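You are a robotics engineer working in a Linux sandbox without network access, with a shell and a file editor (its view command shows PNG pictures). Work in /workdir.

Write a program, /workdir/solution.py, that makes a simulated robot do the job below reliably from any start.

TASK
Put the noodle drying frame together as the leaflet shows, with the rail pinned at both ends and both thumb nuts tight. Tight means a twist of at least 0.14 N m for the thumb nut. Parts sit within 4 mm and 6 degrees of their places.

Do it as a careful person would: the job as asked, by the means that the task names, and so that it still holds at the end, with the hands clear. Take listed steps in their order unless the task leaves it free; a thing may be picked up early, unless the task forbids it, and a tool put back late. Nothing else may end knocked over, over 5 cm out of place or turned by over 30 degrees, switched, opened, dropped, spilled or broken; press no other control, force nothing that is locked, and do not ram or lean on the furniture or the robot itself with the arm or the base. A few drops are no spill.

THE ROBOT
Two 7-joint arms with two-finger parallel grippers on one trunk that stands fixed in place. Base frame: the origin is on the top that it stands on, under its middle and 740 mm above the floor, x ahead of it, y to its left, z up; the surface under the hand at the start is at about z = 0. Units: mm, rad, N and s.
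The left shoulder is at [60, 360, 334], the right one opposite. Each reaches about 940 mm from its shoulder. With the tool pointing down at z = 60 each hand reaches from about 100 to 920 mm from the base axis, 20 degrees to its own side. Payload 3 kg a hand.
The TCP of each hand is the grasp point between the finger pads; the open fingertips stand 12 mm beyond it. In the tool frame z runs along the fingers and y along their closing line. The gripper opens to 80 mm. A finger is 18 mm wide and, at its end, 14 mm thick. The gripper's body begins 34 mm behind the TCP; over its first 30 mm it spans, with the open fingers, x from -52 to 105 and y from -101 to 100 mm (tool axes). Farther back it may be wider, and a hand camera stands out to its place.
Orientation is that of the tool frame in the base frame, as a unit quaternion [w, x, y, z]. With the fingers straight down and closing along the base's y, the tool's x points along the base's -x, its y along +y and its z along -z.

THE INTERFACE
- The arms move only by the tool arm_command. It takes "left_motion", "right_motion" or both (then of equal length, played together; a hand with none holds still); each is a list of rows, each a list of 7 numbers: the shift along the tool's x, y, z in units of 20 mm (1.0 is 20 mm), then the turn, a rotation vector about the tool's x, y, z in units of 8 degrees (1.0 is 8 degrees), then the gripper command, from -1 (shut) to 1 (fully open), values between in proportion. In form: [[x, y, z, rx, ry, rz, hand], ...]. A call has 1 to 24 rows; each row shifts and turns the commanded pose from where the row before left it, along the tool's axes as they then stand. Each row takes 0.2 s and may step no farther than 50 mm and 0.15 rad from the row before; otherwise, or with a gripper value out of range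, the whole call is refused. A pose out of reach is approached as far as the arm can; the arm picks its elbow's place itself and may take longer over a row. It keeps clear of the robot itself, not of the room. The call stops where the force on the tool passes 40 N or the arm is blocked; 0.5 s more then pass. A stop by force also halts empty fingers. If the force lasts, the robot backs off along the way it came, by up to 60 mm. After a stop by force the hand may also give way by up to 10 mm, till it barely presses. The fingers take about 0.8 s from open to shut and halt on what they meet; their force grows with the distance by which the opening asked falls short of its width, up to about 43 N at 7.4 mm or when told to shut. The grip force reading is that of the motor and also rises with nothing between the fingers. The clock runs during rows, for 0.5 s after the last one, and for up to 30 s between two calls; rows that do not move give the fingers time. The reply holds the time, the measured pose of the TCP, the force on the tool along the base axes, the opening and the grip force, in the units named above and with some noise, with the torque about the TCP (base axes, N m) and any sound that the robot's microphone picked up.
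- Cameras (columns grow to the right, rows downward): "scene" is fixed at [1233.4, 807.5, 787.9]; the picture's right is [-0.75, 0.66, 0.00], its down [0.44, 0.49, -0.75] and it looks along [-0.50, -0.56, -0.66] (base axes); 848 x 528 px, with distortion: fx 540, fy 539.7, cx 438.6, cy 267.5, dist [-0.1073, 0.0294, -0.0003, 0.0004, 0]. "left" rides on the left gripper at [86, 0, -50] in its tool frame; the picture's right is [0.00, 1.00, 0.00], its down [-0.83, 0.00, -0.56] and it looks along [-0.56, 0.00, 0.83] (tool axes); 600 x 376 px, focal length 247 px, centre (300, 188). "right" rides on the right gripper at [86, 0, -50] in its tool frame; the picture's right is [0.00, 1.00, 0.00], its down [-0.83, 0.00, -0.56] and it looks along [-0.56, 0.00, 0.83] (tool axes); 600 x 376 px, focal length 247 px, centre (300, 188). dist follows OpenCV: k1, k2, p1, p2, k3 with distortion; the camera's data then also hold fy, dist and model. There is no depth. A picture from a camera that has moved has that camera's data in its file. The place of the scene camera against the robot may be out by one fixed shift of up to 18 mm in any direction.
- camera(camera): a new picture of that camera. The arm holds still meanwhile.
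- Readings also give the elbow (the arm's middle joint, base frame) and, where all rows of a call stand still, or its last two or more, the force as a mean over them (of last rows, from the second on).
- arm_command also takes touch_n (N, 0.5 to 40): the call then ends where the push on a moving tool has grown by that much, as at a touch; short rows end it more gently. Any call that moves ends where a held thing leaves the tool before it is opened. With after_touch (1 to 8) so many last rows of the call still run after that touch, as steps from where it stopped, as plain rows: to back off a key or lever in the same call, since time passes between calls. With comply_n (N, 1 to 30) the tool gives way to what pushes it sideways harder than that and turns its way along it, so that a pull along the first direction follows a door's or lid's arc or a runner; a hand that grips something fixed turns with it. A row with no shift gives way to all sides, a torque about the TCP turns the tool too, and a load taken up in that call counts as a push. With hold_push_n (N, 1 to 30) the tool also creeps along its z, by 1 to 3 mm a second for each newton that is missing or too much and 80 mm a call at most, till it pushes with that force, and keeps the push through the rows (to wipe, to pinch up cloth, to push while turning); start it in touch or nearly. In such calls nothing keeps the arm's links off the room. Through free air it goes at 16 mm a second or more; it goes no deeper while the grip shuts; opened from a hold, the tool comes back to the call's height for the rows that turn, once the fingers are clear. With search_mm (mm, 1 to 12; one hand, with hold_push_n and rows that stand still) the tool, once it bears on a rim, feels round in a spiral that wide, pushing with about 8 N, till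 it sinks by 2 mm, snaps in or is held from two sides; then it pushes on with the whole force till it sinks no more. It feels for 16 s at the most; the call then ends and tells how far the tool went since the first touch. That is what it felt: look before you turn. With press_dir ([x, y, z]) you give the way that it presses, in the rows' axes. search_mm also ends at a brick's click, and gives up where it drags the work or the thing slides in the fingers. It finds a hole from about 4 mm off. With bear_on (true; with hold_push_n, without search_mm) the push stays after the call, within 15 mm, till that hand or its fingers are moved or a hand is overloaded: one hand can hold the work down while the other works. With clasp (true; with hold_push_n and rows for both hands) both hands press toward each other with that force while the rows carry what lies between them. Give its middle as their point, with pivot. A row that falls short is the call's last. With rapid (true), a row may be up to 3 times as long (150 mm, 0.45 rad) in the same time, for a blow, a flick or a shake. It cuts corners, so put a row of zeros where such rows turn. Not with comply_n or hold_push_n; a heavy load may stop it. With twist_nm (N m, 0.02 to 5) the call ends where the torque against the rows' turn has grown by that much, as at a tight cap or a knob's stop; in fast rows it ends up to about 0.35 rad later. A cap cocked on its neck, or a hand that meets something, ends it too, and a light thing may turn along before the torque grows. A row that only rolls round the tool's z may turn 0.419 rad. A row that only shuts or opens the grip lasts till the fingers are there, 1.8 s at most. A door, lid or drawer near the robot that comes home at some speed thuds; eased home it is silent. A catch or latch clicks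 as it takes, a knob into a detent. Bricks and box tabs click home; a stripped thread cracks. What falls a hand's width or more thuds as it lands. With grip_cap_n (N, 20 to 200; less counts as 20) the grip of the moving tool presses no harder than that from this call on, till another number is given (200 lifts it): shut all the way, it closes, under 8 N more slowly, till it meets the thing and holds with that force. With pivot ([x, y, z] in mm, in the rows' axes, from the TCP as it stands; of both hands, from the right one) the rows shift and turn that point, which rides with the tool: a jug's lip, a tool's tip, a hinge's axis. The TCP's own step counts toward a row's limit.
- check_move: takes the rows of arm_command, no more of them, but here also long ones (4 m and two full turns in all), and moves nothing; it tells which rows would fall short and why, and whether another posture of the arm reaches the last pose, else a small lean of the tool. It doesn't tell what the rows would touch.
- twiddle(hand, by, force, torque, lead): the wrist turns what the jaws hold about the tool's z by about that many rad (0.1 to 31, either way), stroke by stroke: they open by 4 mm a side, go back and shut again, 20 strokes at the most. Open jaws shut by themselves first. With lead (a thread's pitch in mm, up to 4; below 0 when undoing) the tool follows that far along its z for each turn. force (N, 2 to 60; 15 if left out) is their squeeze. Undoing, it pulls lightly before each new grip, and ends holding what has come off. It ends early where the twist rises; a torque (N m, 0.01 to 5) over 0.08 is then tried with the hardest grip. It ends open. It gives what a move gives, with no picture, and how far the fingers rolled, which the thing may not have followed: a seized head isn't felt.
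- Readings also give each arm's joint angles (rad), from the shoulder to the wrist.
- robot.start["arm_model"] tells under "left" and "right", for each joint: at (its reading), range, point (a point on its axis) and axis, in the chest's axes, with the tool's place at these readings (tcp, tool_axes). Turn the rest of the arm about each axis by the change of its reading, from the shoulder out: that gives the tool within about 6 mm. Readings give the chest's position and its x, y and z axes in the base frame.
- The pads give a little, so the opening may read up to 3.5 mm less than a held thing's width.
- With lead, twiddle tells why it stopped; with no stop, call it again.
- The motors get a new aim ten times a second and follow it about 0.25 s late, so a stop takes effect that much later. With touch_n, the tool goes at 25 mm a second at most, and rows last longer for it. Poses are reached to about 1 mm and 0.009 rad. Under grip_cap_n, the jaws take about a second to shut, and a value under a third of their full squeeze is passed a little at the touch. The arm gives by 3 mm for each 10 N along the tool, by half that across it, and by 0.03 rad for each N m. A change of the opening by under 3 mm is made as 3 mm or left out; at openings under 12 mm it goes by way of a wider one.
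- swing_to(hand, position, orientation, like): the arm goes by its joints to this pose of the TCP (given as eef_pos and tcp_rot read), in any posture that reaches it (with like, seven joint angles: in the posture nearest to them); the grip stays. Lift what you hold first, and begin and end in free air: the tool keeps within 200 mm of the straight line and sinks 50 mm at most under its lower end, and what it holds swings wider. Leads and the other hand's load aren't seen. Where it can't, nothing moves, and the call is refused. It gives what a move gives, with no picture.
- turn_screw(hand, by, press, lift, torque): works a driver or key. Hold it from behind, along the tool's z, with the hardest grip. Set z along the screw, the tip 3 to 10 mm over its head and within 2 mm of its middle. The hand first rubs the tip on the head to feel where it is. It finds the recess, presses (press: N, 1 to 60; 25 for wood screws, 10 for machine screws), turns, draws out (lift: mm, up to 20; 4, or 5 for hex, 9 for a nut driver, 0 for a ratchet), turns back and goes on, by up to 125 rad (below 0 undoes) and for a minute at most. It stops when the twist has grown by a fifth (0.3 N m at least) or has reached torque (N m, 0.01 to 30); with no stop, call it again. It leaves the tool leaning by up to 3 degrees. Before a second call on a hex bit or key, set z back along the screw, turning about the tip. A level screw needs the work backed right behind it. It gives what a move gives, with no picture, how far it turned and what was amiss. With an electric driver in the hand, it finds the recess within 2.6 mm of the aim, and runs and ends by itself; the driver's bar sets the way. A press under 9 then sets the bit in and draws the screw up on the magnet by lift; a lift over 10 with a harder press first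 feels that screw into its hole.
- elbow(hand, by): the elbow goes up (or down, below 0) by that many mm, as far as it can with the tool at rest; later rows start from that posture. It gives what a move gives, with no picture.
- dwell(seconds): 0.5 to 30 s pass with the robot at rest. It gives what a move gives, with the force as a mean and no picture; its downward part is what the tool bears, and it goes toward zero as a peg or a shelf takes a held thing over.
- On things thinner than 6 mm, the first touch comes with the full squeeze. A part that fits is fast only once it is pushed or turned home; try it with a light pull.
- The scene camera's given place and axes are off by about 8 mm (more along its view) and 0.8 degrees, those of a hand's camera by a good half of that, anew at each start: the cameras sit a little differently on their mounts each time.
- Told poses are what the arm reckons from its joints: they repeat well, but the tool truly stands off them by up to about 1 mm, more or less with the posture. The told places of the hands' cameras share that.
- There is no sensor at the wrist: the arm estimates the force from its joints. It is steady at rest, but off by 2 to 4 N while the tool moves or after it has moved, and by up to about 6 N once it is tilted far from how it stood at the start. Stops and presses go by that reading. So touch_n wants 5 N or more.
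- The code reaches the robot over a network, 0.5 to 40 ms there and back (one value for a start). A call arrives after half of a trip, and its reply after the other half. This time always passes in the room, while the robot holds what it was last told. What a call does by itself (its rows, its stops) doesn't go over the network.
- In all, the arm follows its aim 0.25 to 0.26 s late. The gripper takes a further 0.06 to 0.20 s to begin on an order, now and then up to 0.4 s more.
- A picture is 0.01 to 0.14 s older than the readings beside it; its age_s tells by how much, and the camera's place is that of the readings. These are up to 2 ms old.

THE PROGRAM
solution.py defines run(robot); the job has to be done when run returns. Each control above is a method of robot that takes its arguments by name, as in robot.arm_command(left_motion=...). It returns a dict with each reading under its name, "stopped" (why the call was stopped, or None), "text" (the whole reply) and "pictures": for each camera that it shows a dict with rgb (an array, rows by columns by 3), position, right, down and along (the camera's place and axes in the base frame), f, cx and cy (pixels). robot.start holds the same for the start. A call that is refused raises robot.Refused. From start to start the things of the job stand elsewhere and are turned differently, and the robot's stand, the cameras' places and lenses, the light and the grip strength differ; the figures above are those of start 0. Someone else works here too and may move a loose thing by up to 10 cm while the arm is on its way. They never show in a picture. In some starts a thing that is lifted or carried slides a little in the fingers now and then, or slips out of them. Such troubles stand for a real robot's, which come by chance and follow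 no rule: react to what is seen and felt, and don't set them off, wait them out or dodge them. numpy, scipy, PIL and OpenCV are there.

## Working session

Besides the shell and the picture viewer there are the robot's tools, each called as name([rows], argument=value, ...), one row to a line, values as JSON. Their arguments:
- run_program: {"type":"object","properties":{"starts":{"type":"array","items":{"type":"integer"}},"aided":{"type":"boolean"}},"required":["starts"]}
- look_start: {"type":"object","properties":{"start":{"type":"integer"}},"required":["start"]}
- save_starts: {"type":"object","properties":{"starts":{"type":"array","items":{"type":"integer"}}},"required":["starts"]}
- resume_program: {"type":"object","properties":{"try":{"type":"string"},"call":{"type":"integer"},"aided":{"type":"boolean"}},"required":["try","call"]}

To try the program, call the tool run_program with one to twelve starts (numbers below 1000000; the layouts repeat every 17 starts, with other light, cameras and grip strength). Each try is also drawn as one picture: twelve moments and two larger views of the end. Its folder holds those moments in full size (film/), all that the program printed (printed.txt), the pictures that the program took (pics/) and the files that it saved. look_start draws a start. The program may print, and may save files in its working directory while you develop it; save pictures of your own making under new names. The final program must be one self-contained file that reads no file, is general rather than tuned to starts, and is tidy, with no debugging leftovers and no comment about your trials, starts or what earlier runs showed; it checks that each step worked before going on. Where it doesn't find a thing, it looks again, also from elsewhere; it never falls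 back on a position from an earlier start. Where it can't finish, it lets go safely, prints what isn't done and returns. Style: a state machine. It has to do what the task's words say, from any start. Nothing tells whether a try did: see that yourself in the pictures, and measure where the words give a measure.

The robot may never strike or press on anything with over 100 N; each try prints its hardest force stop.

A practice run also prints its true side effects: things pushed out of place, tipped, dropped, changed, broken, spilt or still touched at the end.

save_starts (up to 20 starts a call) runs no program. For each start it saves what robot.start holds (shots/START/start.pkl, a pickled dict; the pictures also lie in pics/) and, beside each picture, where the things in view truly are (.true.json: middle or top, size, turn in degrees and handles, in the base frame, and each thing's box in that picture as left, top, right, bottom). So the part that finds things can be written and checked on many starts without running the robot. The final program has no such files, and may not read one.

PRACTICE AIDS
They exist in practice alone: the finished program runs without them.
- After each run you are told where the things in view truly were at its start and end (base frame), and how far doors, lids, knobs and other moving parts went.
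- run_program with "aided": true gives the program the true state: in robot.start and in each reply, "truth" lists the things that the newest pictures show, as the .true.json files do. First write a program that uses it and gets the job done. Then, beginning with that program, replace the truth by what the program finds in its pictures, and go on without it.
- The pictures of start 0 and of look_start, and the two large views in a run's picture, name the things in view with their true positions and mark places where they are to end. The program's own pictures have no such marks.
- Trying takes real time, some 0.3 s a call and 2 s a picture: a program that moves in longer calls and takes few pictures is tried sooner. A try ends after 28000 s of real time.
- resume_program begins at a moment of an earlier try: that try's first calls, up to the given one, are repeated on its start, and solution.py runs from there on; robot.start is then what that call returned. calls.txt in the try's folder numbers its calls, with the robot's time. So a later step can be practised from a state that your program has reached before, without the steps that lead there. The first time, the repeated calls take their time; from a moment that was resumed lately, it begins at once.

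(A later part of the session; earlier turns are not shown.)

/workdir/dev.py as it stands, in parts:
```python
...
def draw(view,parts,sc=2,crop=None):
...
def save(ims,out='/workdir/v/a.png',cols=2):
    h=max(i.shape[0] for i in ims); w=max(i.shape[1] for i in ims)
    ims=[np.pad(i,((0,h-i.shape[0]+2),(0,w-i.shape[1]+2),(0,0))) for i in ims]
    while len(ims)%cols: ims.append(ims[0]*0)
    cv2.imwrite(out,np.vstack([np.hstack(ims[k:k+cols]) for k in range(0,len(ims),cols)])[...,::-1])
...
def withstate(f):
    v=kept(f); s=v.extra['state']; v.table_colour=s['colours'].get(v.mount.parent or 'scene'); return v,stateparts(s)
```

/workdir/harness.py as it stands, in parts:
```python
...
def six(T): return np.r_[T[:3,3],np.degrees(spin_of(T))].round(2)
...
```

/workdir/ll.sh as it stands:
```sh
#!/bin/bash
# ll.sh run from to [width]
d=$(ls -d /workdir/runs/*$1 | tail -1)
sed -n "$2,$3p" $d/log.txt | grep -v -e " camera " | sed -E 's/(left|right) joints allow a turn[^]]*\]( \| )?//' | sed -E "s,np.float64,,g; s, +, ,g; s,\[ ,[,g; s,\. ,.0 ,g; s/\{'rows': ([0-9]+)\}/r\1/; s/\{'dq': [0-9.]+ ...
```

```bash
cd /workdir && cat sv.py | head -40; ./ll.sh 032_start31 700 736 190 | grep -v SWING; ./ll.sh 032_start31 900 990 190 | grep -v SWING
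```

```text
"""sv.py run cols width names... : overlay of the saved state on saved views (name! = no overlay)"""
from dev import *
d=sorted(glob.glob('/workdir/runs/*'+sys.argv[1]) or glob.glob('/workdir/runs/*'+sys.argv[1]+'*'))[-1] if sys.argv[1]!='-' else sorted(glob.glob('/workdir/runs/*'))[-1]
ims=[]
for n in sys.argv[4:]:
    crop=None
    if ':' in n: n,c=n.split(':'); crop=[int(x) for x in c.split(',')]
    f=glob.glob(f'{d}/v{int(n.rstrip("!")):03d}?.pkl')[0]; v,P=withstate(f)
    im=draw(v,[] if n.endswith('!') else [p for p in P if p.kind!='leaflet'],4 if crop else 2,crop); im=fitin(im,int(sys.argv[3])); cv2.putText(im,v.name,(3,14),0,.5,(255,255,0),1); ims.append(im)
save(ims,cols=int(sys.argv[2])); print('ok',d)
 = v124s
 fit plank 0.88/196 upright 0.96/91,0.69/69 arm 0.90/285,0.85/46 pin 0.82/6 rail 0.96/162
seated arm [0.18 -0.03 0.96 -0.23 0.28 0.35] host [115.88 -0.2 27.77 0.13 -0.16 -0.1 ]
STATE choose
CHECKPOINT 07 call 380 cpu 122.1
PLAN nut left 2.66 [848.96 68.6 -0.01] [-2.0 3.46 18.85 128.75 -74.33 53.33] False cpu 126.8
STATE pick
#381 t=548.3 swing l [683.7 205.2 264.9] F[-0.5 1.5 1.2] gap 80.1  
#382 t=549.7 swing l [780.8 156.0 268.5] F[-1.3 2.2 1.5] gap 80.1  
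#383 t=551.9 swing l [847.0 72.6 279.8] F[-0.7 3.2 0.0] gap 80.1  
#384 t=553.2 swing l [846.5 72.3 74.2] F[-0.7 2.1 1.5] gap 80.1  
 = v125l
 = v126s
#387 t=555.9 arm_c l [845.6 72.9 64.1] F[-1.1 1.2 0.6] gap 38.6 r4 
#388 t=558.6 arm_c l [845.7 72.2 18.5] F[-0.5 1.8 1.4] gap 38.6 {touch_n: 15 rows: 11} 
#389 t=559.9 arm_c l [845.7 72.1 18.5] F[-0.5 1.5 1.6] gap 22.6 r2 
#390 t=561.3 arm_c l [845.3 72.7 73.4] F[0.5 1.5 0.0] gap 22.6 r4 
STATE join
 = v127l
 grip nut 0.3 7
#392 t=563.1 swing l [858.0 63.7 218.6] F[-0.8 4.1 0.5] gap 22.6  
#393 t=564.1 swing l [846.0 73.2 360.6] F[-0.1 1.9 0.0] gap 22.6  
#394 t=565.5 swing l [733.2 46.2 296.1] F[0.6 1.3 -1.4] gap 22.6  
#395 t=566.9 swing l [590.9 31.0 266.3] F[2.0 1.0 -1.0] gap 22.6  
 = v128l
SLID [-9.51 0.12 16.88 52.62 126.37 21.79] [-6.09 -0.11 12.11 49.07 117.78 25.22] 0.4782608695652174 0.8285714285714286
 fit plank 1.00/63 arm 0.99/146 pin 0.93/14 rail 1.00/14 nut 0.77/31
 aim inhand [-6.03 -0.15 12.09 49.08 117.79 25.22] host [-115.97 -0.03 27.94 0.47 0.53 0.03]
#397 t=568.9 arm_c l [592.7 34.2 249.6] F[2.5 1.9 -0.7] gap 22.6 r6 
 over [-0.1 -0.2 17.9] [2.5 1.9 -0.7]
#398 t=570.8 arm_c l [593.2 34.2 244.8] F[1.2 1.8 8.1] gap 22.6 {touch_n: 12 rows: 7} 
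entered nut False [-0.0 -0.8 13.0 ] [1.2 1.8 8.1]
 inspect arm [0.16 -0.12 0.25 -0.08 -0.87 -0.09] 0.97 337 [0.97 0.98]
 inspect pin [0.07 0.01 0.01 -0.02 0.1 -0.0 ] 0.58 5 [0.94 0.7 ]
 inspect pin [-0.1 -0.0 -0.03 -0.05 -0.16 0.0 ] 0.79 6 [0.97 0.69]
STATE choose
STATE put_aside
#480 t=678.0 swing r [686.1 -28.0 371.2] F[-0.5 -0.2 -0.5] gap 79.6  
#481 t=680.0 swing r [688.4 -332.7 374.2] F[0.0 -0.3 0.2] gap 79.6  
#482 t=681.3 swing r [547.8 -590.7 381.8] F[-0.7 -1.0 -0.2] gap 79.6  
#483 t=682.6 swing r [329.6 -719.1 380.5] F[0.7 -0.4 -0.6] gap 79.6  
#484 t=685.5 swing l [368.1 710.1 319.1] F[-0.1 2.4 0.3] gap 22.6  
#485 t=687.3 swing l [393.6 702.1 256.1] F[0.4 1.8 -2.0] gap 22.6  
#486 t=689.2 swing l [407.9 694.0 191.1] F[-0.5 1.0 0.5] gap 22.6  
#487 t=691.0 swing l [411.7 682.4 126.8] F[0.1 3.2 1.6] gap 22.6  
#488 t=692.8 swing l [405.0 665.8 63.8] F[0.9 2.8 1.0] gap 22.6  
 = v151l
 grip nut 0.9 28
#490 t=696.3 arm_c l [405.2 665.9 18.9] F[-0.3 1.9 3.4] gap 22.6 {touch_n: 7 rows: 14} STOP the force on the tool changed by a
#491 t=697.6 arm_c l [405.2 665.9 18.9] F[-0.1 1.7 2.6] gap 36.6 r2 
#492 t=699.2 arm_c l [389.1 681.4 50.6] F[0.4 1.3 2.5] gap 36.6 r5 
#493 t=700.5 arm_c l [389.3 681.9 51.1] F[0.2 1.4 2.2] gap 80.1 r2 
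 = v152l
 = v153s
STATE choose
PLAN nut right 0.25 [480.0 -202.0 0.] [0.0 0.0 16.0 178.46 -23.49 0.0 ] False cpu 144.9
STATE pick
#496 t=705.2 swing l [393.9 710.2 217.6] F[0.0 0.4 0.6] gap 80.1  
#497 t=706.6 swing l [329.4 719.6 380.0] F[-1.3 1.7 0.0] gap 80.1  
#498 t=708.0 swing r [474.9 -594.9 272.1] F[1.8 -0.3 0.6] gap 79.6  
#499 t=710.1 swing r [533.7 -405.8 166.0] F[0.6 0.4 0.2] gap 79.6  
#500 t=711.7 swing r [479.4 -202.4 70.9] F[1.1 -1.5 0.1] gap 79.6  
 = v154r
 = v155s
#503 t=714.2 arm_c r [480.1 -202.5 61.7] F[-0.3 0.2 0.6] gap 38.9 r4 
#504 t=717.0 arm_c r [480.1 -202.4 16.5] F[-0.2 -0.4 -0.2] gap 38.9 {touch_n: 15 rows: 11} 
#505 t=718.3 arm_c r [480.1 -202.5 16.5] F[-0.2 -0.4 0.1] gap 24.1 r2 
#506 t=719.6 arm_c r [480.0 -202.3 71.3] F[0.1 -1.0 -0.2] gap 24.1 r4 
STATE join
 = v156r
 grip nut 0.88 64
#508 t=721.8 swing r [523.8 -197.7 163.1] F[0.3 -1.5 -0.1] gap 24.1  
#509 t=723.1 swing r [525.1 -172.3 284.5] F[1.5 -0.3 -0.2] gap 23.6  
#510 t=724.7 swing r [587.6 28.6 262.9] F[1.3 -0.3 -0.5] gap 23.6  
 = v157r
 grip nut 0.89 66
 fit plank 0.90/127 upright 0.41/23,0.97/64 arm 0.90/30,0.99/174 rail 0.98/127 nut 0.88/73
 aim inhand [0.47 0.03 15.11 -127.08 127.21 -0.35] host [-115.96 0.01 28.33 0.3 0.21 -0.02]
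#512 t=726.0 arm_c r [588.1 28.2 253.4] F[0.7 -0.5 -0.9] gap 23.6 r3 
 over [-0.2 0.4 17.8] [0.7 -0.5 -0.9]
#513 t=728.0 arm_c r [588.1 28.4 243.8] F[0.0 -0.7 1.5] gap 23.6 {touch_n: 12 rows: 7} 
entered nut False [0.0 0.3 8.2] [0.0 -0.7 1.5]
#514 t=728.7 arm_c r [588.5 28.6 242.6] F[-0.4 -1.3 5.6] gap 23.6 {touch_n: 10 rows: 1} 
home [0.2 -0.1 7.0 ] [-0.4 -1.3 5.6]
#515 t=730.3 arm_c r [588.5 28.6 242.6] F[0.5 -1.0 1.6] gap 34.7 r2 
#516 t=731.8 arm_c r [588.4 28.7 280.8] F[0.0 -1.2 0.7] gap 34.7 r5 
#517 t=733.3 arm_c r [588.5 28.8 280.9] F[0.0 -1.2 0.7] gap 79.7 r2 
 = v158r
 = v159s
 fit plank 0.98/117 upright 0.92/34,0.94/114 arm 0.91/123,0.93/237 pin 0.73/6 nut 0.91/77 rail 0.95/152
seated nut [-0.03 -0.14 7.53 0.62 -0.01 -0.0 ] host [-115.91 0.25 28.39 0.44 0.09 0.16]
STATE choose
CHECKPOINT 08 call 519 cpu 146.8
STATE settle
#520 t=734.8 swing r [589.3 27.2 299.4] F[0.4 -1.7 -0.3] gap 79.7  
 = v160r
 = v161s
 fit plank 0.98/115 upright 0.93/33,0.96/115 arm 0.91/154,0.95/224 pin 0.66/6 nut 0.85/45 rail 0.96/149
REACH nut right 0.17 [-0.03 -0.02 6.97] [-0.01 0.15 16.0 126.79 -126.79 1.28]
#523 t=736.5 arm_c r [588.3 27.6 288.8] F[1.6 -1.1 -0.3] gap 39.3 r4 
#524 t=739.2 arm_c r [588.4 27.6 243.7] F[1.0 0.2 0.7] gap 39.3 {touch_n: 15 rows: 11} 
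#525 t=782.9 twidd r [587.5 26.5 241.3] F[0.0 -1.4 0.2] gap 38.1 {by: 12.57 lead: 1.0 torque: 0.22} 
 fingers rolled: 12.566 | strokes: 5
 = v162r
 fit plank 0.96/123 upright 1.00/46 arm 1.00/3,0.92/202 nut 0.83/90 rail 0.97/139
 screwed 12.566 [-0.08 0.11 5.04] [[588.0 28.0 232.0] [411.0 660.0 12.0]]
#527 t=784.0 arm_c r [587.9 27.2 241.0] F[0.2 -1.6 -0.2] gap 38.1 r2 
#528 t=833.4 twidd r [586.3 26.6 240.2] F[-0.2 -0.2 0.1] gap 36.0 {by: 12.57 lead: 1.0 torque: 0.22} 
```

```bash
cd /workdir && cat src/c_fitting.py src/d_finding.py
```

```text
# ----------------------------------------------------------------------------
# Fitting the models to pictures
# ----------------------------------------------------------------------------

def camera_pose(picture):
    axes = np.array([picture["right"], picture["down"], picture["along"]], float).T
    u, _, v = np.linalg.svd(axes)
    return pose(u @ v, picture["position"])


def sample(image, pixels):
    """Interpolated values of an image at pixel positions of any shape."""
    flat = np.asarray(pixels, np.float32).reshape(-1, 2)
    padded = np.pad(flat, ((0, -len(flat) % 256 or 256), (0, 0))).reshape(-1, 256, 2)
    values = cv2.remap(image, padded, None, cv2.INTER_LINEAR, borderMode=cv2.BORDER_CONSTANT)
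    return values.reshape(-1, *image.shape[2:])[:len(flat)].reshape(*np.shape(pixels)[:-1], *image.shape[2:])


class View:
    """A picture with its camera, the hands' poses at that time and the robot's bulk."""

    def __init__(self, picture, mount, tools, bulk):
        self.rgb = np.asarray(picture["rgb"])[..., :3]
        self.mount, self.tools, self.bulk = mount, tools, bulk
        self.focal = np.array([picture["f"], picture.get("fy", picture["f"])], float)
        self.centre = np.array([picture["cx"], picture["cy"]], float) - 0.5
        self.distortion = np.array(picture.get("dist", np.zeros(5)), float)
        self.size = np.array(self.rgb.shape[1::-1])
        self.smooth = cv2.GaussianBlur(self.rgb.astype(np.float32), (0, 0), 0.6)
        self.table_colour = None
        self.cache = {}

    @property
    def camera(self):
        return self.mount.world(self.tools)

    def project(self, points, camera=None):
        """Pixels of points; those outside the field of view land far off the picture."""
        local = carry(inverse(self.camera if camera is None else camera), points)
        n = local[..., :2] / np.maximum(local[..., 2:], 1e-3)
        r2 = (n * n).sum(-1, keepdims=True)
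        if self.distortion.any():
            k1, k2, p1, p2, k3 = self.distortion
            a, b, r2 = n[..., :1], n[..., 1:], np.minimum(r2, 1.6)
            n = n * (1 + r2 * (k1 + r2 * (k2 + r2 * k3))) + np.concatenate(
                [2 * p1 * a * b + p2 * (r2 + 2 * a * a), p1 * (r2 + 2 * b * b) + 2 * p2 * a * b], -1)
        return np.clip(n * self.focal + self.centre, -9000, 9000)

    def inside(self, pixels, border=3):
        return ((pixels > border) & (pixels < self.size - 1 - border)).all(-1)

    def edge_field(self, blur):
        """The picture's edges as vectors at twice their angle, spread over blur pixels."""
        level = max(0, round(2 * np.log2(blur)))
        if level not in self.cache:
            gx, gy = (cv2.Sobel(self.smooth, cv2.CV_32F, *order, scale=1 / 8) for order in ((1, 0), (0, 1)))
            field = np.dstack([(gx * gx - gy * gy).sum(2), (2 * gx * gy).sum(2)])
            field /= (np.linalg.norm(field, axis=2) + (self.smooth.mean(2) + 20) / 2.5)[..., None]
            self.cache[level] = cv2.GaussianBlur(field, (0, 0), 2 ** (level / 2)) * 2 ** (level / 2)
        return self.cache[level]

    def visible_edges(self, part, others):
        """The part's edge points that this view should show, with their places in it."""
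        T, camera = part.world(self.tools), self.camera
        eye = carry(inverse(T), camera[:3, 3])
        points, tangents, outward, convex, rim = part.shape.outline(eye)
        pixels = self.project(carry(T, points), camera)
        keep = self.inside(pixels)
        keep[keep] = ~part.shape.solid.grown(-0.1).hide(points[keep] + 0.25 * outward[keep], eye)
        screens = Boxes.joined([self.bulk] + [o.shape.solid.grown(0.7).moved(o.world(self.tools))
                                              for o in others if o is not part])
        keep[keep] = ~screens.hide(carry(T, points[keep]), camera[:3, 3])
        points, tangents, outward, pixels = points[keep], tangents[keep], outward[keep], pixels[keep]
        along = self.project(carry(T, points + tangents), camera) - pixels
        normals = unit(along)[:, ::-1] * (1, -1)
        away = self.project(carry(T, points + outward), camera) - pixels
        normals *= np.where((normals * away).sum(1) < 0, -1, 1)[:, None]
        weights = np.clip(np.linalg.norm(along, axis=1) * Shape.STEP / 5, 0.05, 1)
        return SimpleNamespace(points=points, pixels=pixels, normals=normals, weights=weights,
                               convex=convex[keep], rim=rim[keep])

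    def match(self, part, others, reach):
        """For each clear model edge point, the picture's edge within reach (pixels)."""
        e = self.visible_edges(part, others)
        keep = e.convex.copy()
        if len(e.points) > 1:
            i, j = cKDTree(e.pixels).query_pairs(6, output_type="ndarray").T
            across = np.abs(((e.pixels[i] - e.pixels[j]) * e.normals[i]).sum(1))
            twins = (across > 0.5) & (across < 2.6) & (np.abs((e.normals[i] * e.normals[j]).sum(1)) > 0.985)
            keep[i[twins]] = keep[j[twins]] = False
        points, pixels, normals = e.points[keep], e.pixels[keep], e.normals[keep]
        offsets = np.arange(-reach - 1.5, reach + 1.51, 0.5)
        line = pixels[:, None] + offsets[None, :, None] * normals[:, None]
        sideways = (normals[:, ::-1] * (1, -1))[:, None]
        profile = sum(sample(self.smooth, line + k * sideways) for k in (-1.5, -0.5, 0.5, 1.5)) / 4
        slope = np.linalg.norm(profile[:, 2:] - profile[:, :-2], axis=2)
        slope /= np.sqrt((profile[:, 1:-1].mean(2) + 20) / 120)
        middle, offsets = slope[:, 1:-1], offsets[2:-2]
        peaks = (middle >= slope[:, :-2]) & (middle > slope[:, 2:]) & (middle > 4)
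        merit = peaks * np.sqrt(np.minimum(middle, 40)) * np.exp(-0.5 * (offsets / reach) ** 2)
        rows, best = np.arange(len(points)), merit.argmax(1)
        low, top, high = (slope[rows, best + k] for k in range(3))
        found = offsets[best] + 0.25 * (high - low) / np.maximum(2 * top - low - high, 1e-3)
        hit = merit[rows, best] > 0
        return SimpleNamespace(view=self, part=part, points=points, normals=normals, hit=hit,
                               targets=pixels + np.where(hit, found, 0)[:, None] * normals,
                               errors=np.where(hit, found, np.inf), weights=e.weights[keep],
                               trust=hit * e.weights[keep] * np.minimum(top / 12, 1))


def pivot_of(node):
    """The point that a node turns about when it is corrected, in its parent's axes."""
    if not isinstance(node, Part) or isinstance(node.parent, Part):
        return node.local[:3, 3].copy()
    return np.zeros(3) if isinstance(node.parent, str) else carry(node.local, node.shape.middle())


def search(views, part, others, spans):
    """Tries the part, with all that rides on it, all over the spans (three lengths, three
    angles, either way) and leaves it where its edges lie best on those of the views."""
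    group = [part] + [other for other in others if other.rides_on(part)]
    squares = (carry(part.local, part.shape.edges[:, :3]) - pivot_of(part)) ** 2
    scale = np.r_[1, 1, 1, np.radians(np.sqrt((squares.sum(1, keepdims=True) - squares).max(0)))]
    spans = np.array(spans) * scale
    step = 2.0
    while np.prod(2 * np.floor(spans / step + 0.3) + 1) > 2500:
        step *= 1.2
    while True:
        grid = np.array(list(itertools.product(*[np.arange(-n, n + 1) for n in np.floor(spans / step + 0.3)])))
        grid = grid * step / scale
        turns, pivot = Rotation.from_rotvec(grid[:, 3:], degrees=True).as_matrix(), pivot_of(part)
        score = -1e-6 * (grid ** 2).sum(1)
        for view in views:
            to_parent, edges = part.local @ inverse(part.world(view.tools)), []
            for member in group:
                e = view.visible_edges(member, [part, *others])
                points = carry(to_parent @ member.world(view.tools), e.points)
                edges.append(np.c_[points, e.normals, e.weights][e.convex])
            edges = np.vstack(edges)
            if len(edges) < 4:
                continue
            every, camera = len(edges) // 130 + 1, to_parent @ view.camera
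            points, (nx, ny, weights) = edges[::every, :3], edges[::every, 3:].T
            pixels = view.project((points - pivot) @ turns.transpose(0, 2, 1) + pivot + grid[:, None, :3], camera)
            distance = length(points.mean(0) - camera[:3, 3])
            field = sample(view.edge_field(0.55 * step * view.focal[0] / distance), pixels)
            score += (field * np.c_[nx * nx - ny * ny, 2 * nx * ny]).sum(2) @ weights * every
        best = score.argmax()
        part.local = about(pivot, pose(turns[best], grid[best, :3])) @ part.local
        if step <= 2.0:
            return
        spans, step = np.minimum(spans, 1.2 * step), max(step / 2.4, 2.0)


def search_in(axes, views, part, others, spans):
    """The same for a loose part, with the spans given in other axes than the room's."""
    part.attach(Node(axes), inverse(axes) @ part.local)
    search(views, part, others, spans)
    part.attach(None, part.world())


def twist_rows(node, pivot, tools, points, gradients):
    """How residuals change with a node's shift and turn in its parent's axes."""
    parent = node.world(tools) @ inverse(node.local)
    g = gradients @ parent[:3, :3]
    return np.hstack([g, np.cross(carry(inverse(parent), points) - pivot, g)])


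class Agreement:
    """How much of the parts' edges a fit has met in the pictures."""

    def __init__(self, matches):
        self.matches = matches

    def expected(self, *parts):
        return sum(m.weights.sum() for m in self.matches if m.part in parts)

    def amount(self, *parts):
        return sum(m.weights[np.abs(m.errors) < 1.0].sum() for m in self.matches if m.part in parts)

    def share(self, *parts):
        return self.amount(*parts) / max(self.expected(*parts), 1e-6)

    def under(self, share, *parts):
        """Whether the parts should show well and less than this share of them does."""
        return self.expected(*parts) > 12 and self.share(*parts) < share


def fit(views, parts, free, others=(), reaches=(4, 2.5, 1.5), given=None):
    """Moves the free nodes till the parts' edges lie on those in the views.

    free gives for each node how far it may be off: three lengths and three angles,
    in its parent's axes. Edges are matched anew within each of the reaches (pixels),
    unless matches are given."""
    nodes = list(free)
    slot = {node: slice(6 * k, 6 * k + 6) for k, node in enumerate(nodes)}
    first = {node: node.local if node.anchor is None else node.anchor for node in nodes}
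    pivot = {node: pivot_of(node) for node in nodes}
    stiffness = np.concatenate([np.r_[s[:3], np.radians(s[3:])] for s in free.values()]) ** -2.0
    screens = list(parts) + [o for o in others if o not in parts]
    for reach in reaches:
        matches = given or [view.match(part, screens, reach) for view in views for part in parts]
        for scale in (reach / 2, reach / 3, reach / 4):
            H, b = np.diag(stiffness), np.zeros(len(stiffness))
            for node in nodes:
                moved = node.local @ inverse(first[node])
                b[slot[node]] = np.r_[carry(moved, pivot[node]) - pivot[node], spin_of(moved)]
            b *= stiffness
            for m in matches:
                if not m.hit.any():
                    continue
                view, camera = m.view, m.view.camera
                points = carry(m.part.world(view.tools), m.points)
                local = carry(inverse(camera), points)
                errors = ((view.project(points, camera) - m.targets) * m.normals).sum(1)
                g = m.normals * view.focal / local[:, 2:]
                g = np.c_[g, -(g * local[:, :2]).sum(1) / local[:, 2]] @ camera[:3, :3].T
                J = np.zeros((len(points), len(b)))
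                for sign, owner in ((1, m.part), (-1, view.mount)):
                    for node in owner.chain(view.tools):
                        if node in slot:
                            J[:, slot[node]] += sign * twist_rows(node, pivot[node], view.tools, points, g)
                w = m.trust / (1 + (errors / scale) ** 2) / 0.8 ** 2
                H += J.T @ (J * w[:, None])
                b += J.T @ (w * errors)
            step = -np.linalg.solve(H, b)
            for node in nodes:
                s = step[slot[node]]
                node.local = about(pivot[node], pose(spin(s[3:]), s[:3])) @ node.local
    return Agreement(matches)
# ----------------------------------------------------------------------------
# Finding things in pictures
# ----------------------------------------------------------------------------

# Ranges of redness, blueness and brightness (see colour_logs), each less the table's
COLOURS = {
    "table": ((-0.2, 0.17), (-0.15, 0.13), (-1.3, 1.0)),
    "brown": ((0.45, 1.0), (-0.27, 0.2), (-1.9, 0.3)),
    "pale": ((0.25, 0.7), (-0.29, 0.04), (-0.9, 1.0)),
    "red": ((0.72, 3.0), (0.24, 2.0), (-2.7, 0.2)),
    "brass": ((0.08, 0.8), (-2.0, -0.23), (-1.6, 1.2)),
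    "blue": ((-0.4, 0.3), (0.15, 1.0), (-2.2, 0.0)),
}
WOOD = {"brown", "pale"}

# How each kind of thing can lie, the usual ways first
RESTS = {
    "plank": [pose()],
    "upright": [shift(0, 0, 8) @ turn(Y, 90) @ shift(0, 0, -85), shift(0, 0, 23) @ turn(X, 90) @ shift(0, 0, -85)],
    "rail": [shift(0, 0, 10), shift(0, 0, 10) @ turn(X, 90)],
    "arm": [pose(), shift(0, 0, 14) @ turn(Y, 90) @ shift(0, 0, -11), shift(0, 0, ARM_TOP) @ turn(Y, 180)],
    "pin": [shift(0, 0, SHANK + 1), shift(0, 0, 9) @ turn(Y, 90), shift(0, 0, 20) @ turn(Y, 180)],
    "nut": [pose(), shift(0, 0, 12.4) @ turn(Y, 90) @ shift(0, 0, -8), shift(0, 0, NUT_TOP) @ turn(Y, 180)],
    "rod": [shift(0, 0, 16), shift(0, 0, ROD_RADIUS), shift(0, 0, PLANK_TOP + SHOULDER + ARM_TOP + 2)],
    "block": [pose()],
}
FLAT = (8, 8, 0.06, 0.03, 0.03, 4)     # leeway of a thing that lies on the table
ROUGH = (10, 10, 10, 0.8, 0.8, 4)      # the same, as an uncorrected camera sees it
ASKEW = (5, 5, 5, 6, 6, 4)             # leeway of a thing that has fallen on others
CONVINCING = 0.63                      # least merit of a thing that counts as seen


def colour_logs(view):
    red, green, blue = np.log(view.smooth + 4).transpose(2, 0, 1)
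    return np.dstack([red - green, blue + red / 2 - 1.5 * green, green])


def table_colour(view):
    """The commonest blue-green colour in a view."""
    logs = colour_logs(view)[::3, ::3].reshape(-1, 3)
    logs = logs[(logs[:, 0] < -0.05) & (logs[:, 1] < -0.05) & (logs[:, 1] > -0.45)]
    return np.median(logs, axis=0) if len(logs) > 2000 else None


def colour_map(view, colour):
    """How well each pixel fits a colour, from 0 to 1."""
    if colour not in view.cache:
        logs = colour_logs(view) - view.table_colour
        low, high = np.array(COLOURS[colour]).T
        depth = np.minimum(logs - low, high - logs) / (0.08, 0.08, 0.3)
        view.cache[colour] = np.clip(depth.min(2) + 0.5, 0, 1).astype(np.float32)
    return view.cache[colour]


def corners(boxes):
    signs = np.array(list(itertools.product(both(1), repeat=3)))
    return np.array([carry(T, signs * (half + radius))
                     for T, half, radius in zip(boxes.poses, boxes.halves, boxes.radii)]).reshape(-1, 8, 3)


def silhouette(view, boxes):
    """The pixels that boxes cover."""
    mask, camera = np.zeros(view.rgb.shape[:2], np.uint8), view.camera
    for box in corners(boxes):
        depth = carry(inverse(camera), box)[:, 2]
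        if depth.max() > 10:
            front, back = box[depth > 10], box[depth <= 10]
            a, b = depth[depth > 10, None], depth[None, depth <= 10]
            cut = front[:, None] + ((a - 10) / (a - b))[..., None] * (back[None] - front[:, None])
            pixels = view.project(np.vstack([front, cut.reshape(-1, 3)]), camera)
            cv2.fillConvexPoly(mask, cv2.convexHull(np.round(pixels).astype(np.int32)), 1)
    return mask


def ground(region, cell, height=0.0):
    """A grid of points over ((x0, x1), (y0, y1)), indexed by y and x."""
    x, y = np.meshgrid(*[np.arange(low, high, cell) for low, high in region])
    return np.dstack([x, y, np.full_like(x, height)])


def guesses(view, shape, rest, region, known, count):
    """Poses within a region at which a patch of the thing's colour has its outline."""
    box = corners(shape.hull.moved(rest))
    if shape.kind == "pin" and abs(rest[2, 2]) > 0.5:
        box = box[1:]
    low, high = box.min((0, 1)), box.max((0, 1))
    size = (high - low)[:2].max()
    cell = 2.0 if size < 100 else 3.0
    reach = int((np.abs([low[:2], high[:2]]).max() * 1.15 + 30) / cell)
    points = ground([(a - reach * cell, b + reach * cell) for a, b in region], cell, (low[2] + high[2]) / 2)
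    pixels = view.project(points)
    alike = [p.shape.solid.grown(2).moved(p.world(view.tools)) for p in known
             if p.kind == "leaflet" or p.shape.colour == shape.colour or WOOD >= {p.shape.colour, shape.colour}]
    hidden = silhouette(view, Boxes.joined([view.bulk] + alike))
    seen = sample(1 - hidden.astype(np.float32), pixels)
    patch = sample(colour_map(view, shape.colour), pixels) * seen
    sight = view.camera[:3, 3] - points[patch > 0.5].mean(0) if (patch > 0.5).any() else Z
    smear = min(length(sight[:2]) / max(sight[2], 1), 1.5) * (high[2] - low[2]) / 2
    round_about = size < 30 and abs(rest[2, 2]) > 0.5
    best, yaws = None, None
    for yaw in [0] if round_about else np.arange(0, 360 if shape.kind == "pin" else 180, min(1300 / size, 30)):
        inner = np.zeros((2 * reach + 1,) * 2, np.uint8)
        for b in box:
            outline = carry(turn(Z, yaw), b)[:, :2] / cell + reach
            cv2.fillConvexPoly(inner, cv2.convexHull(np.round(outline * 16).astype(np.int32)), 1, shift=4)
        away = cv2.distanceTransform(1 - inner, cv2.DIST_L2, 3) * cell
        halo = (away > smear + 1) & (away < smear + 10)
        template = (inner / inner.sum() - 1.0 * halo / halo.sum()).astype(np.float32)
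        score = cv2.matchTemplate(patch, template, cv2.TM_CCORR)
        score = cv2.GaussianBlur(score, (0, 0), 1.0)
        if best is None:
            best, yaws = score, np.zeros(score.shape)
        else:
            yaws[score > best] = yaw
            best = np.maximum(best, score)
    found = []
    spacing = int(max((high - low)[:2].min() / 2, 12) / cell) * 2 + 1
    peaks = np.argwhere((best >= cv2.dilate(best, np.ones((spacing, spacing), np.uint8))) & (best > 0.25))
    for row, column in sorted(peaks.tolist(), key=lambda p: -best[p[0], p[1]])[:count]:
        x, y, _ = points[row + reach, column + reach]
        found.append((best[row, column], shift(x, y, 0) @ turn(Z, yaws[row, column]) @ rest))
    return found


def leaflet_guess(views, region):
    """The pose at which the leaflet's outline has the table outside it and none inside."""
    edges = SHAPES["leaflet"].edges[::16]
    outward = unit(edges[:, 6:9] + edges[:, 9:12])
    yaws = np.arange(-40, 41, 5)
    for cell in (24, 8, 3):
        spots = ground(region, cell).reshape(-1, 1, 3)
        scores = np.zeros((len(yaws), len(spots)))
        for (k, yaw), view in itertools.product(enumerate(yaws), views):
            out, inner = (view.project(spots + carry(turn(Z, yaw), edges[:, :3] + s * cell * outward)) for s in (1, -1))
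            table = colour_map(view, "table")
            scores[k] += ((sample(table, out) - 1.5 * sample(table, inner)) * view.inside(inner)).sum(1)
        k, spot = np.unravel_index(scores.argmax(), scores.shape)
        region = [(middle - 2 * cell, middle + 2 * cell) for middle in spots[spot, 0, :2]]
        best = shift(spots[spot, 0]) @ turn(Z, yaws[k])
        yaws = yaws[k] + np.arange(-3, 4) * cell / 14
    return best


def find_leaflet(views):
    """The leaflet, if its outline is borne out by one of the views."""
    guess = leaflet_guess(views, ((100, 800), both(600)))
    for view in views:
        seen = Part("leaflet", guess)
        search([view], seen, [], (16, 16, 10, 0, 0, 2))
        result = fit([view], [seen], {seen: ROUGH})
        if result.share(seen) > 0.8 and result.amount(seen) > 35:
            return Part("leaflet", guess)
    return None


def colour_fit(views, part, others):
    """How much of the part's bulk shows its colour, less what spills over its outline
    (0 to 1), and the largest share of the part that one view shows."""
    filled, spilt, shown = [np.zeros(0)], [np.zeros(1)], 0.0
    for view in views:
        T, eye = part.world(view.tools), view.camera[:3, 3]
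        near = [o.shape.solid.grown(1).moved(o.world(view.tools)) for o in others if o is not part]
        points = carry(T, part.shape.inner_points())
        pixels = view.project(points)
        clear = view.inside(pixels)
        clear[clear] = ~Boxes.joined([view.bulk] + near).hide(points[clear], eye)
        if clear.mean() < 0.15:
            continue
        shown, colour = max(shown, clear.mean()), colour_map(view, part.shape.colour)
        filled.append(sample(colour, pixels[clear]))
        e = view.visible_edges(part, others)
        beside = (e.pixels + e.normals * (2 + 2.5 * view.focal[0] / length(T[:3, 3] - eye)))[e.rim]
        taken = silhouette(view, Boxes.joined(near + [part.shape.solid.moved(T)]))
        spilt.append(sample(colour, beside[sample(taken, beside) == 0]))
    filled = np.concatenate(filled)
    return filled.sum() / max(len(filled), 1) * (1 - np.concatenate(spilt).mean()), shown


def merit(views, part, others, leeway):
    """Fits a part to the views and tells how convincing it is there, from 0 to 1."""
    share = fit(views, [part], {part: leeway}, others).share(part)
    return float(np.sqrt(share * colour_fit(views, part, others)[0]))


def rolled_over(views, rail, others):
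    """Whether close views show a rail's pin holes, as dark spots, in other faces than its pose has them."""
    votes = 0
    for view, end, normal in itertools.product(views, both(1), (Z, -Z, Y, -Y)):
        T, eye = rail.world(view.tools), view.camera[:3, 3]
        points = carry(T, np.outer(end * (PIN_X + np.array([3, 1.5, 0, -1.5, -3, -13, -16])), X) + 10 * normal)
        sight, pixels = eye - points[2], view.project(points)
        screens = Boxes.joined([view.bulk] + [o.shape.solid.grown(2).moved(o.world(view.tools))
                                              for o in others if o is not rail])
        if (length(sight) < 450 and angle_between(sight, T[:3, :3] @ normal) < 62 and view.inside(pixels).all()
                and not screens.hide(points, eye).any()):
            red = sample(view.smooth, pixels)[:, 0]
            ratio = red[:5].min() / max(red[5:].min(), 1)
            print('  hole',view.mount.parent,end,normal,round(length(sight)),round(ratio,2),file=LOG)
            votes += (int(ratio < 0.55) - int(ratio > 0.8)) * (1 if normal[2] else -1)
    return votes < 0


def askew(views, view, part, others):
    """A part that one view shows, tried at all heights and slants: how convincing it is then, and the part."""
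    part, middle = Part(part.kind, part.local), carry(part.local, part.shape.middle())
    sight, along = unit(middle - view.camera[:3, 3]), np.ptp(part.shape.edges[:, :3], axis=0).argmax()
    part.local = shift(sight * 14 / sight[2]) @ part.local
    axes = aligned(-Z, sight) @ turn(Z, heading(part.local[:3, along]))
    search_in(axes, views, part, others, (6, 6, 26, 0 if part.kind in ("rod", "pin") else 24, 18, 3))
    score = merit(views, part, others, ASKEW)
    depth = -carry(part.local, part.shape.edges[:, :3])[:, 2].min()
    return score - 0.06 if depth < 3 else 0.0, part


def find(kind, views, known, region, count=1, rests=None, leeway=FLAT):
    """Up to count things of a kind that the hands' cameras show within a region, the most convincing
    first. Unless it is told how they lie, they may lie in any way, also askew on other things."""
    shape, trials = SHAPES[kind], []
    doubt = {"plank": 45, "pin": 8, "nut": 8, "rod": 10}.get(kind, 16)
    spans = (doubt, doubt, leeway[2], 0, 0, {"pin": 15, "nut": 15, "rod": 2.5}.get(kind, 5))
    for rest in rests or RESTS[kind]:
        seeds = [(score, T, view) for view in views if view.mount.parent
                 for score, T in guesses(view, shape, rest, region, known, count + 2)]
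        tried = []
        for _, T, view in sorted(seeds, key=lambda seed: -seed[0]):
            if len(tried) > 2 * count + 2 or any(length(T[:3, 3] - t[:3, 3]) < 7 for t in tried):
                continue
            tried.append(T)
            for flip in (0, 180) if kind in ("upright", "arm", "nut") and abs(rest[2, 2]) < 0.5 else (0,):
                part = Part(kind, T @ inverse(rest) @ turn(Z, flip) @ rest)
                search([view], part, known, spans)
                if not rests and colour_fit([view], part, known)[0] > 0.35:
                    trials.append(askew(views, view, part, known))
                trials.append((merit(views, part, known, leeway), part))
    found, solid = [], [other for other in known if (kind, other.kind) != ("pin", "block")]
    for score, part in sorted(trials, key=lambda trial: -trial[0]):
        part.score = score
        taken = Boxes.joined([other.shape.solid.moved(other.world(views[0].tools)) for other in solid + found])
        if score > CONVINCING and shape.solid.moved(part.local).gaps(taken).min() > -4:
            if kind == "rail" and rolled_over(views, part, known):
                part.local = part.local @ turn(X, 90)
            found.append(part)
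    if 0 < len(found) < count:
        found += find(kind, views, known + found, region, count - len(found), rests, leeway)
    return found[:count]


def around(T, radius):
    return [(middle - radius, middle + radius) for middle in T[:2, 3]]


def calibrate(views, plank, others):
    """Corrects the cameras' mounts so that all views agree about the plank."""
    matches = []
    for view in views:
        seen = Part("plank", plank.local)
        doubt = 10 + 0.075 * apart(view.camera, plank.local)[0]
        search_in(view.camera, [view], seen, others, (doubt, doubt, 20, 0, 0, 2))
        result = fit([view], [seen], {seen: ROUGH}, others, (5, 4, 2.5, 1.5))
        if result.share(seen) > 0.7:
            result.matches[0].part = plank
            matches += result.matches
    if matches:
        fit(views, [plank], {plank: FLAT, **camera_leeway(views)}, others, (40, 12, 4, 1.5), matches)
    return {m.view for m in matches}


def camera_leeway(views):
    free = {}
    for view in views:
        if view.mount.parent:
            free[view.mount] = (6, 6, 6, 0.6, 0.6, 0.6)
            free[view.tools[view.mount.parent]] = (0.5, 0.5, 0.5, 0.08, 0.08, 0.08)
        else:
            free[view.mount] = (15, 15, 15, 0.9, 0.9, 0.9)
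    return free
```

```bash
cd /workdir && python3 sv.py 032_start31 2 700 127:220,130,380,250 '127!:220,130,380,250' 128:220,130,380,250 '128!:220,130,380,250' 130:200,100,400,250 '130!:200,100,400,250'
```

```text
ok /workdir/runs/032_start31
```

View /workdir/v/a.png

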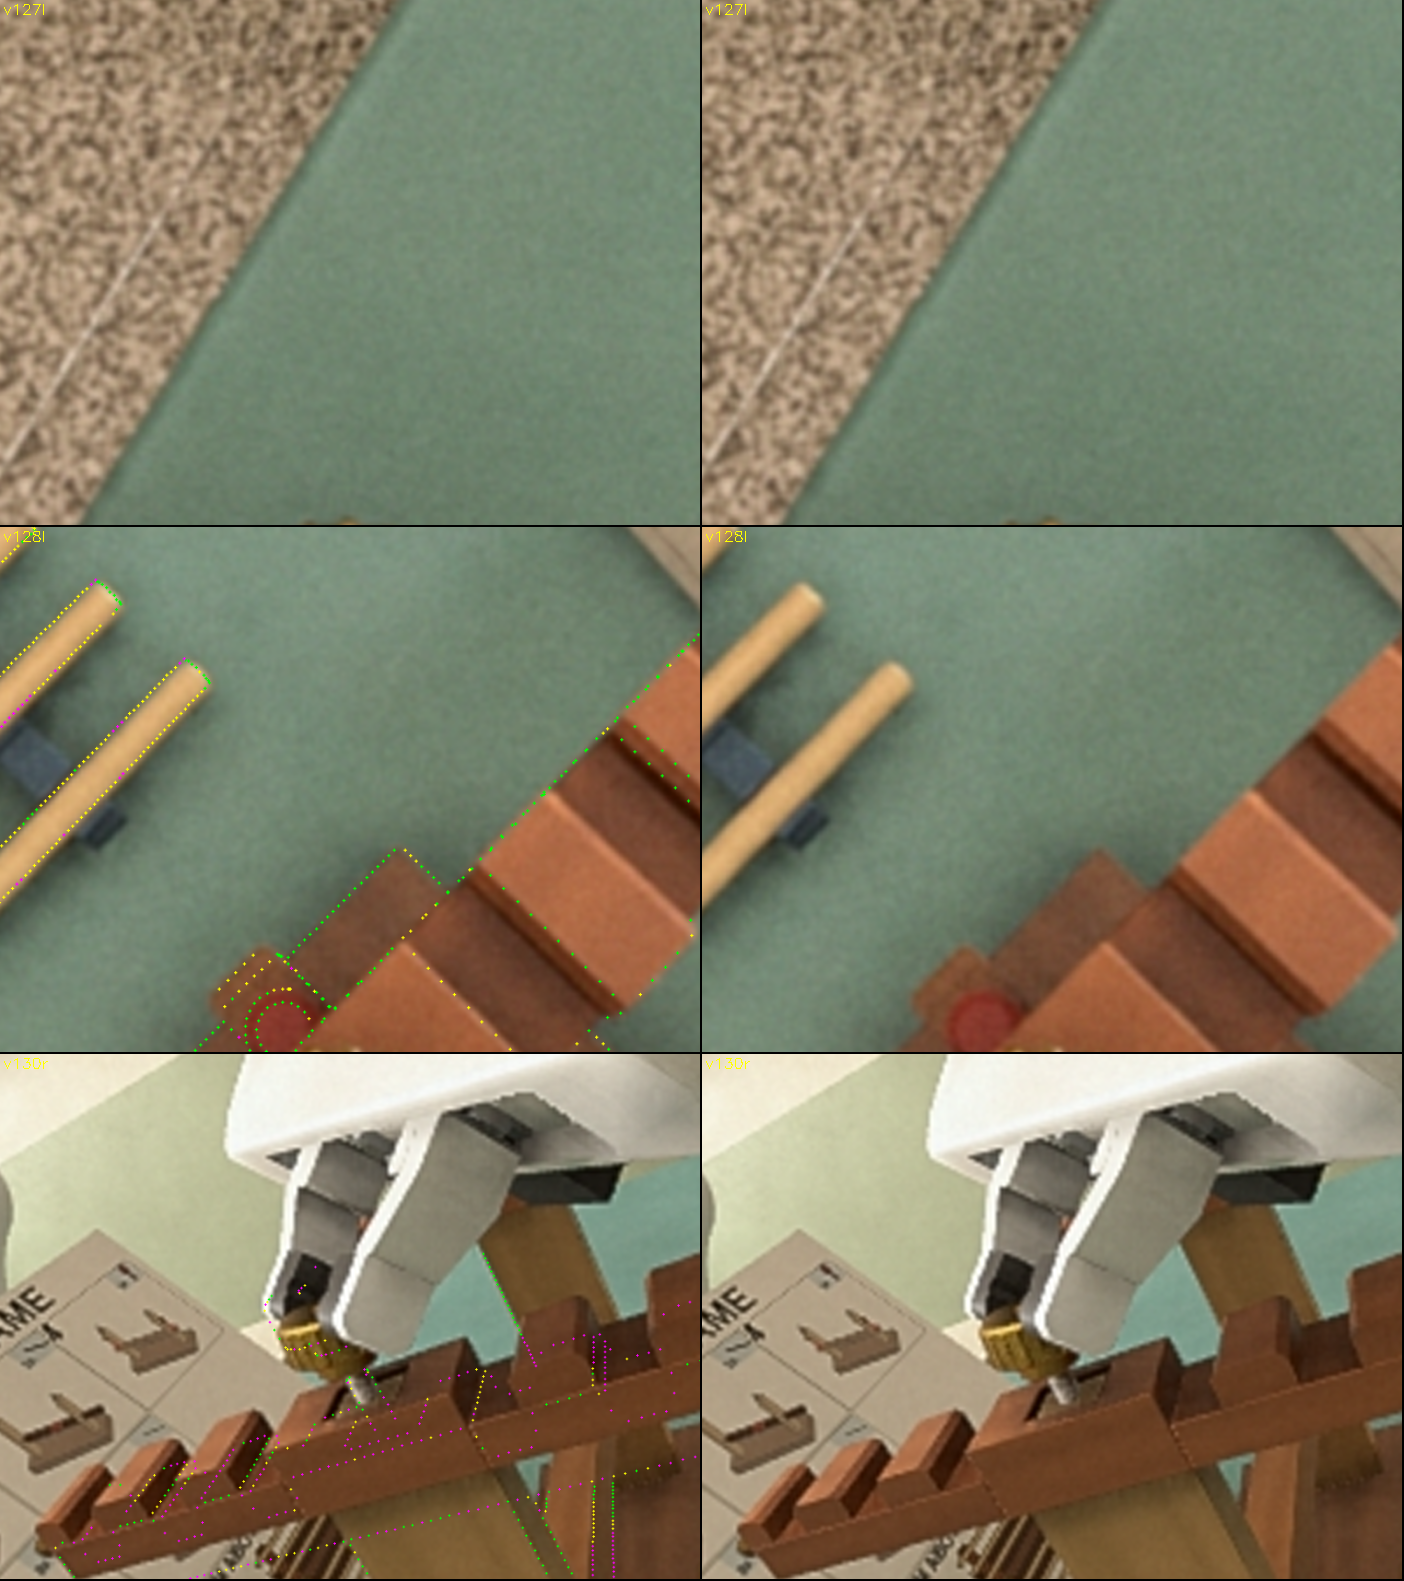

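```bash
cd /workdir && cat > t_.py <<'E'
from dev import *
d='runs/032_start31'
ims=[]
for n in (127,128,137,151):
    v,P=withstate(glob.glob(f'{d}/v{n:03d}?.pkl')[0]); nut=[p for p in P if p.kind=='nut' and p.parent=='left']
    print(n,[six(p.local) for p in nut])
    crop=(250,235,350,325)
    if n==127: first=nut[0].local.copy()
    ims.append(draw(v,[],5,crop)); ims.append(draw(v,nut,5,crop)); nut[0].local=first; ims.append(draw(v,nut,5,crop))
save(ims,cols=3); print('ok')
E
python3 t_.py
```

```text
Traceback (most recent call last):
  File "/workdir/t_.py", line 6, in <module>
    print(n,[six(p.local) for p in nut])
             ^^^
NameError: name 'six' is not defined
```

```bash
cd /workdir && sed -i 's/^from dev import \*/from off import */' t_.py && python3 t_.py
```

```text
127 [array([-10.29,   0.01,  15.97,  52.62, 126.36,  21.81])]
128 [array([ -6.03,  -0.15,  12.09,  49.08, 117.79,  25.22])]
137 [array([ -6.22,  -0.05,  12.14,  49.07, 117.79,  25.22])]
151 [array([  -6.55,    0.  ,   12.46, -159.99,    0.32,  -82.27])]
ok
```

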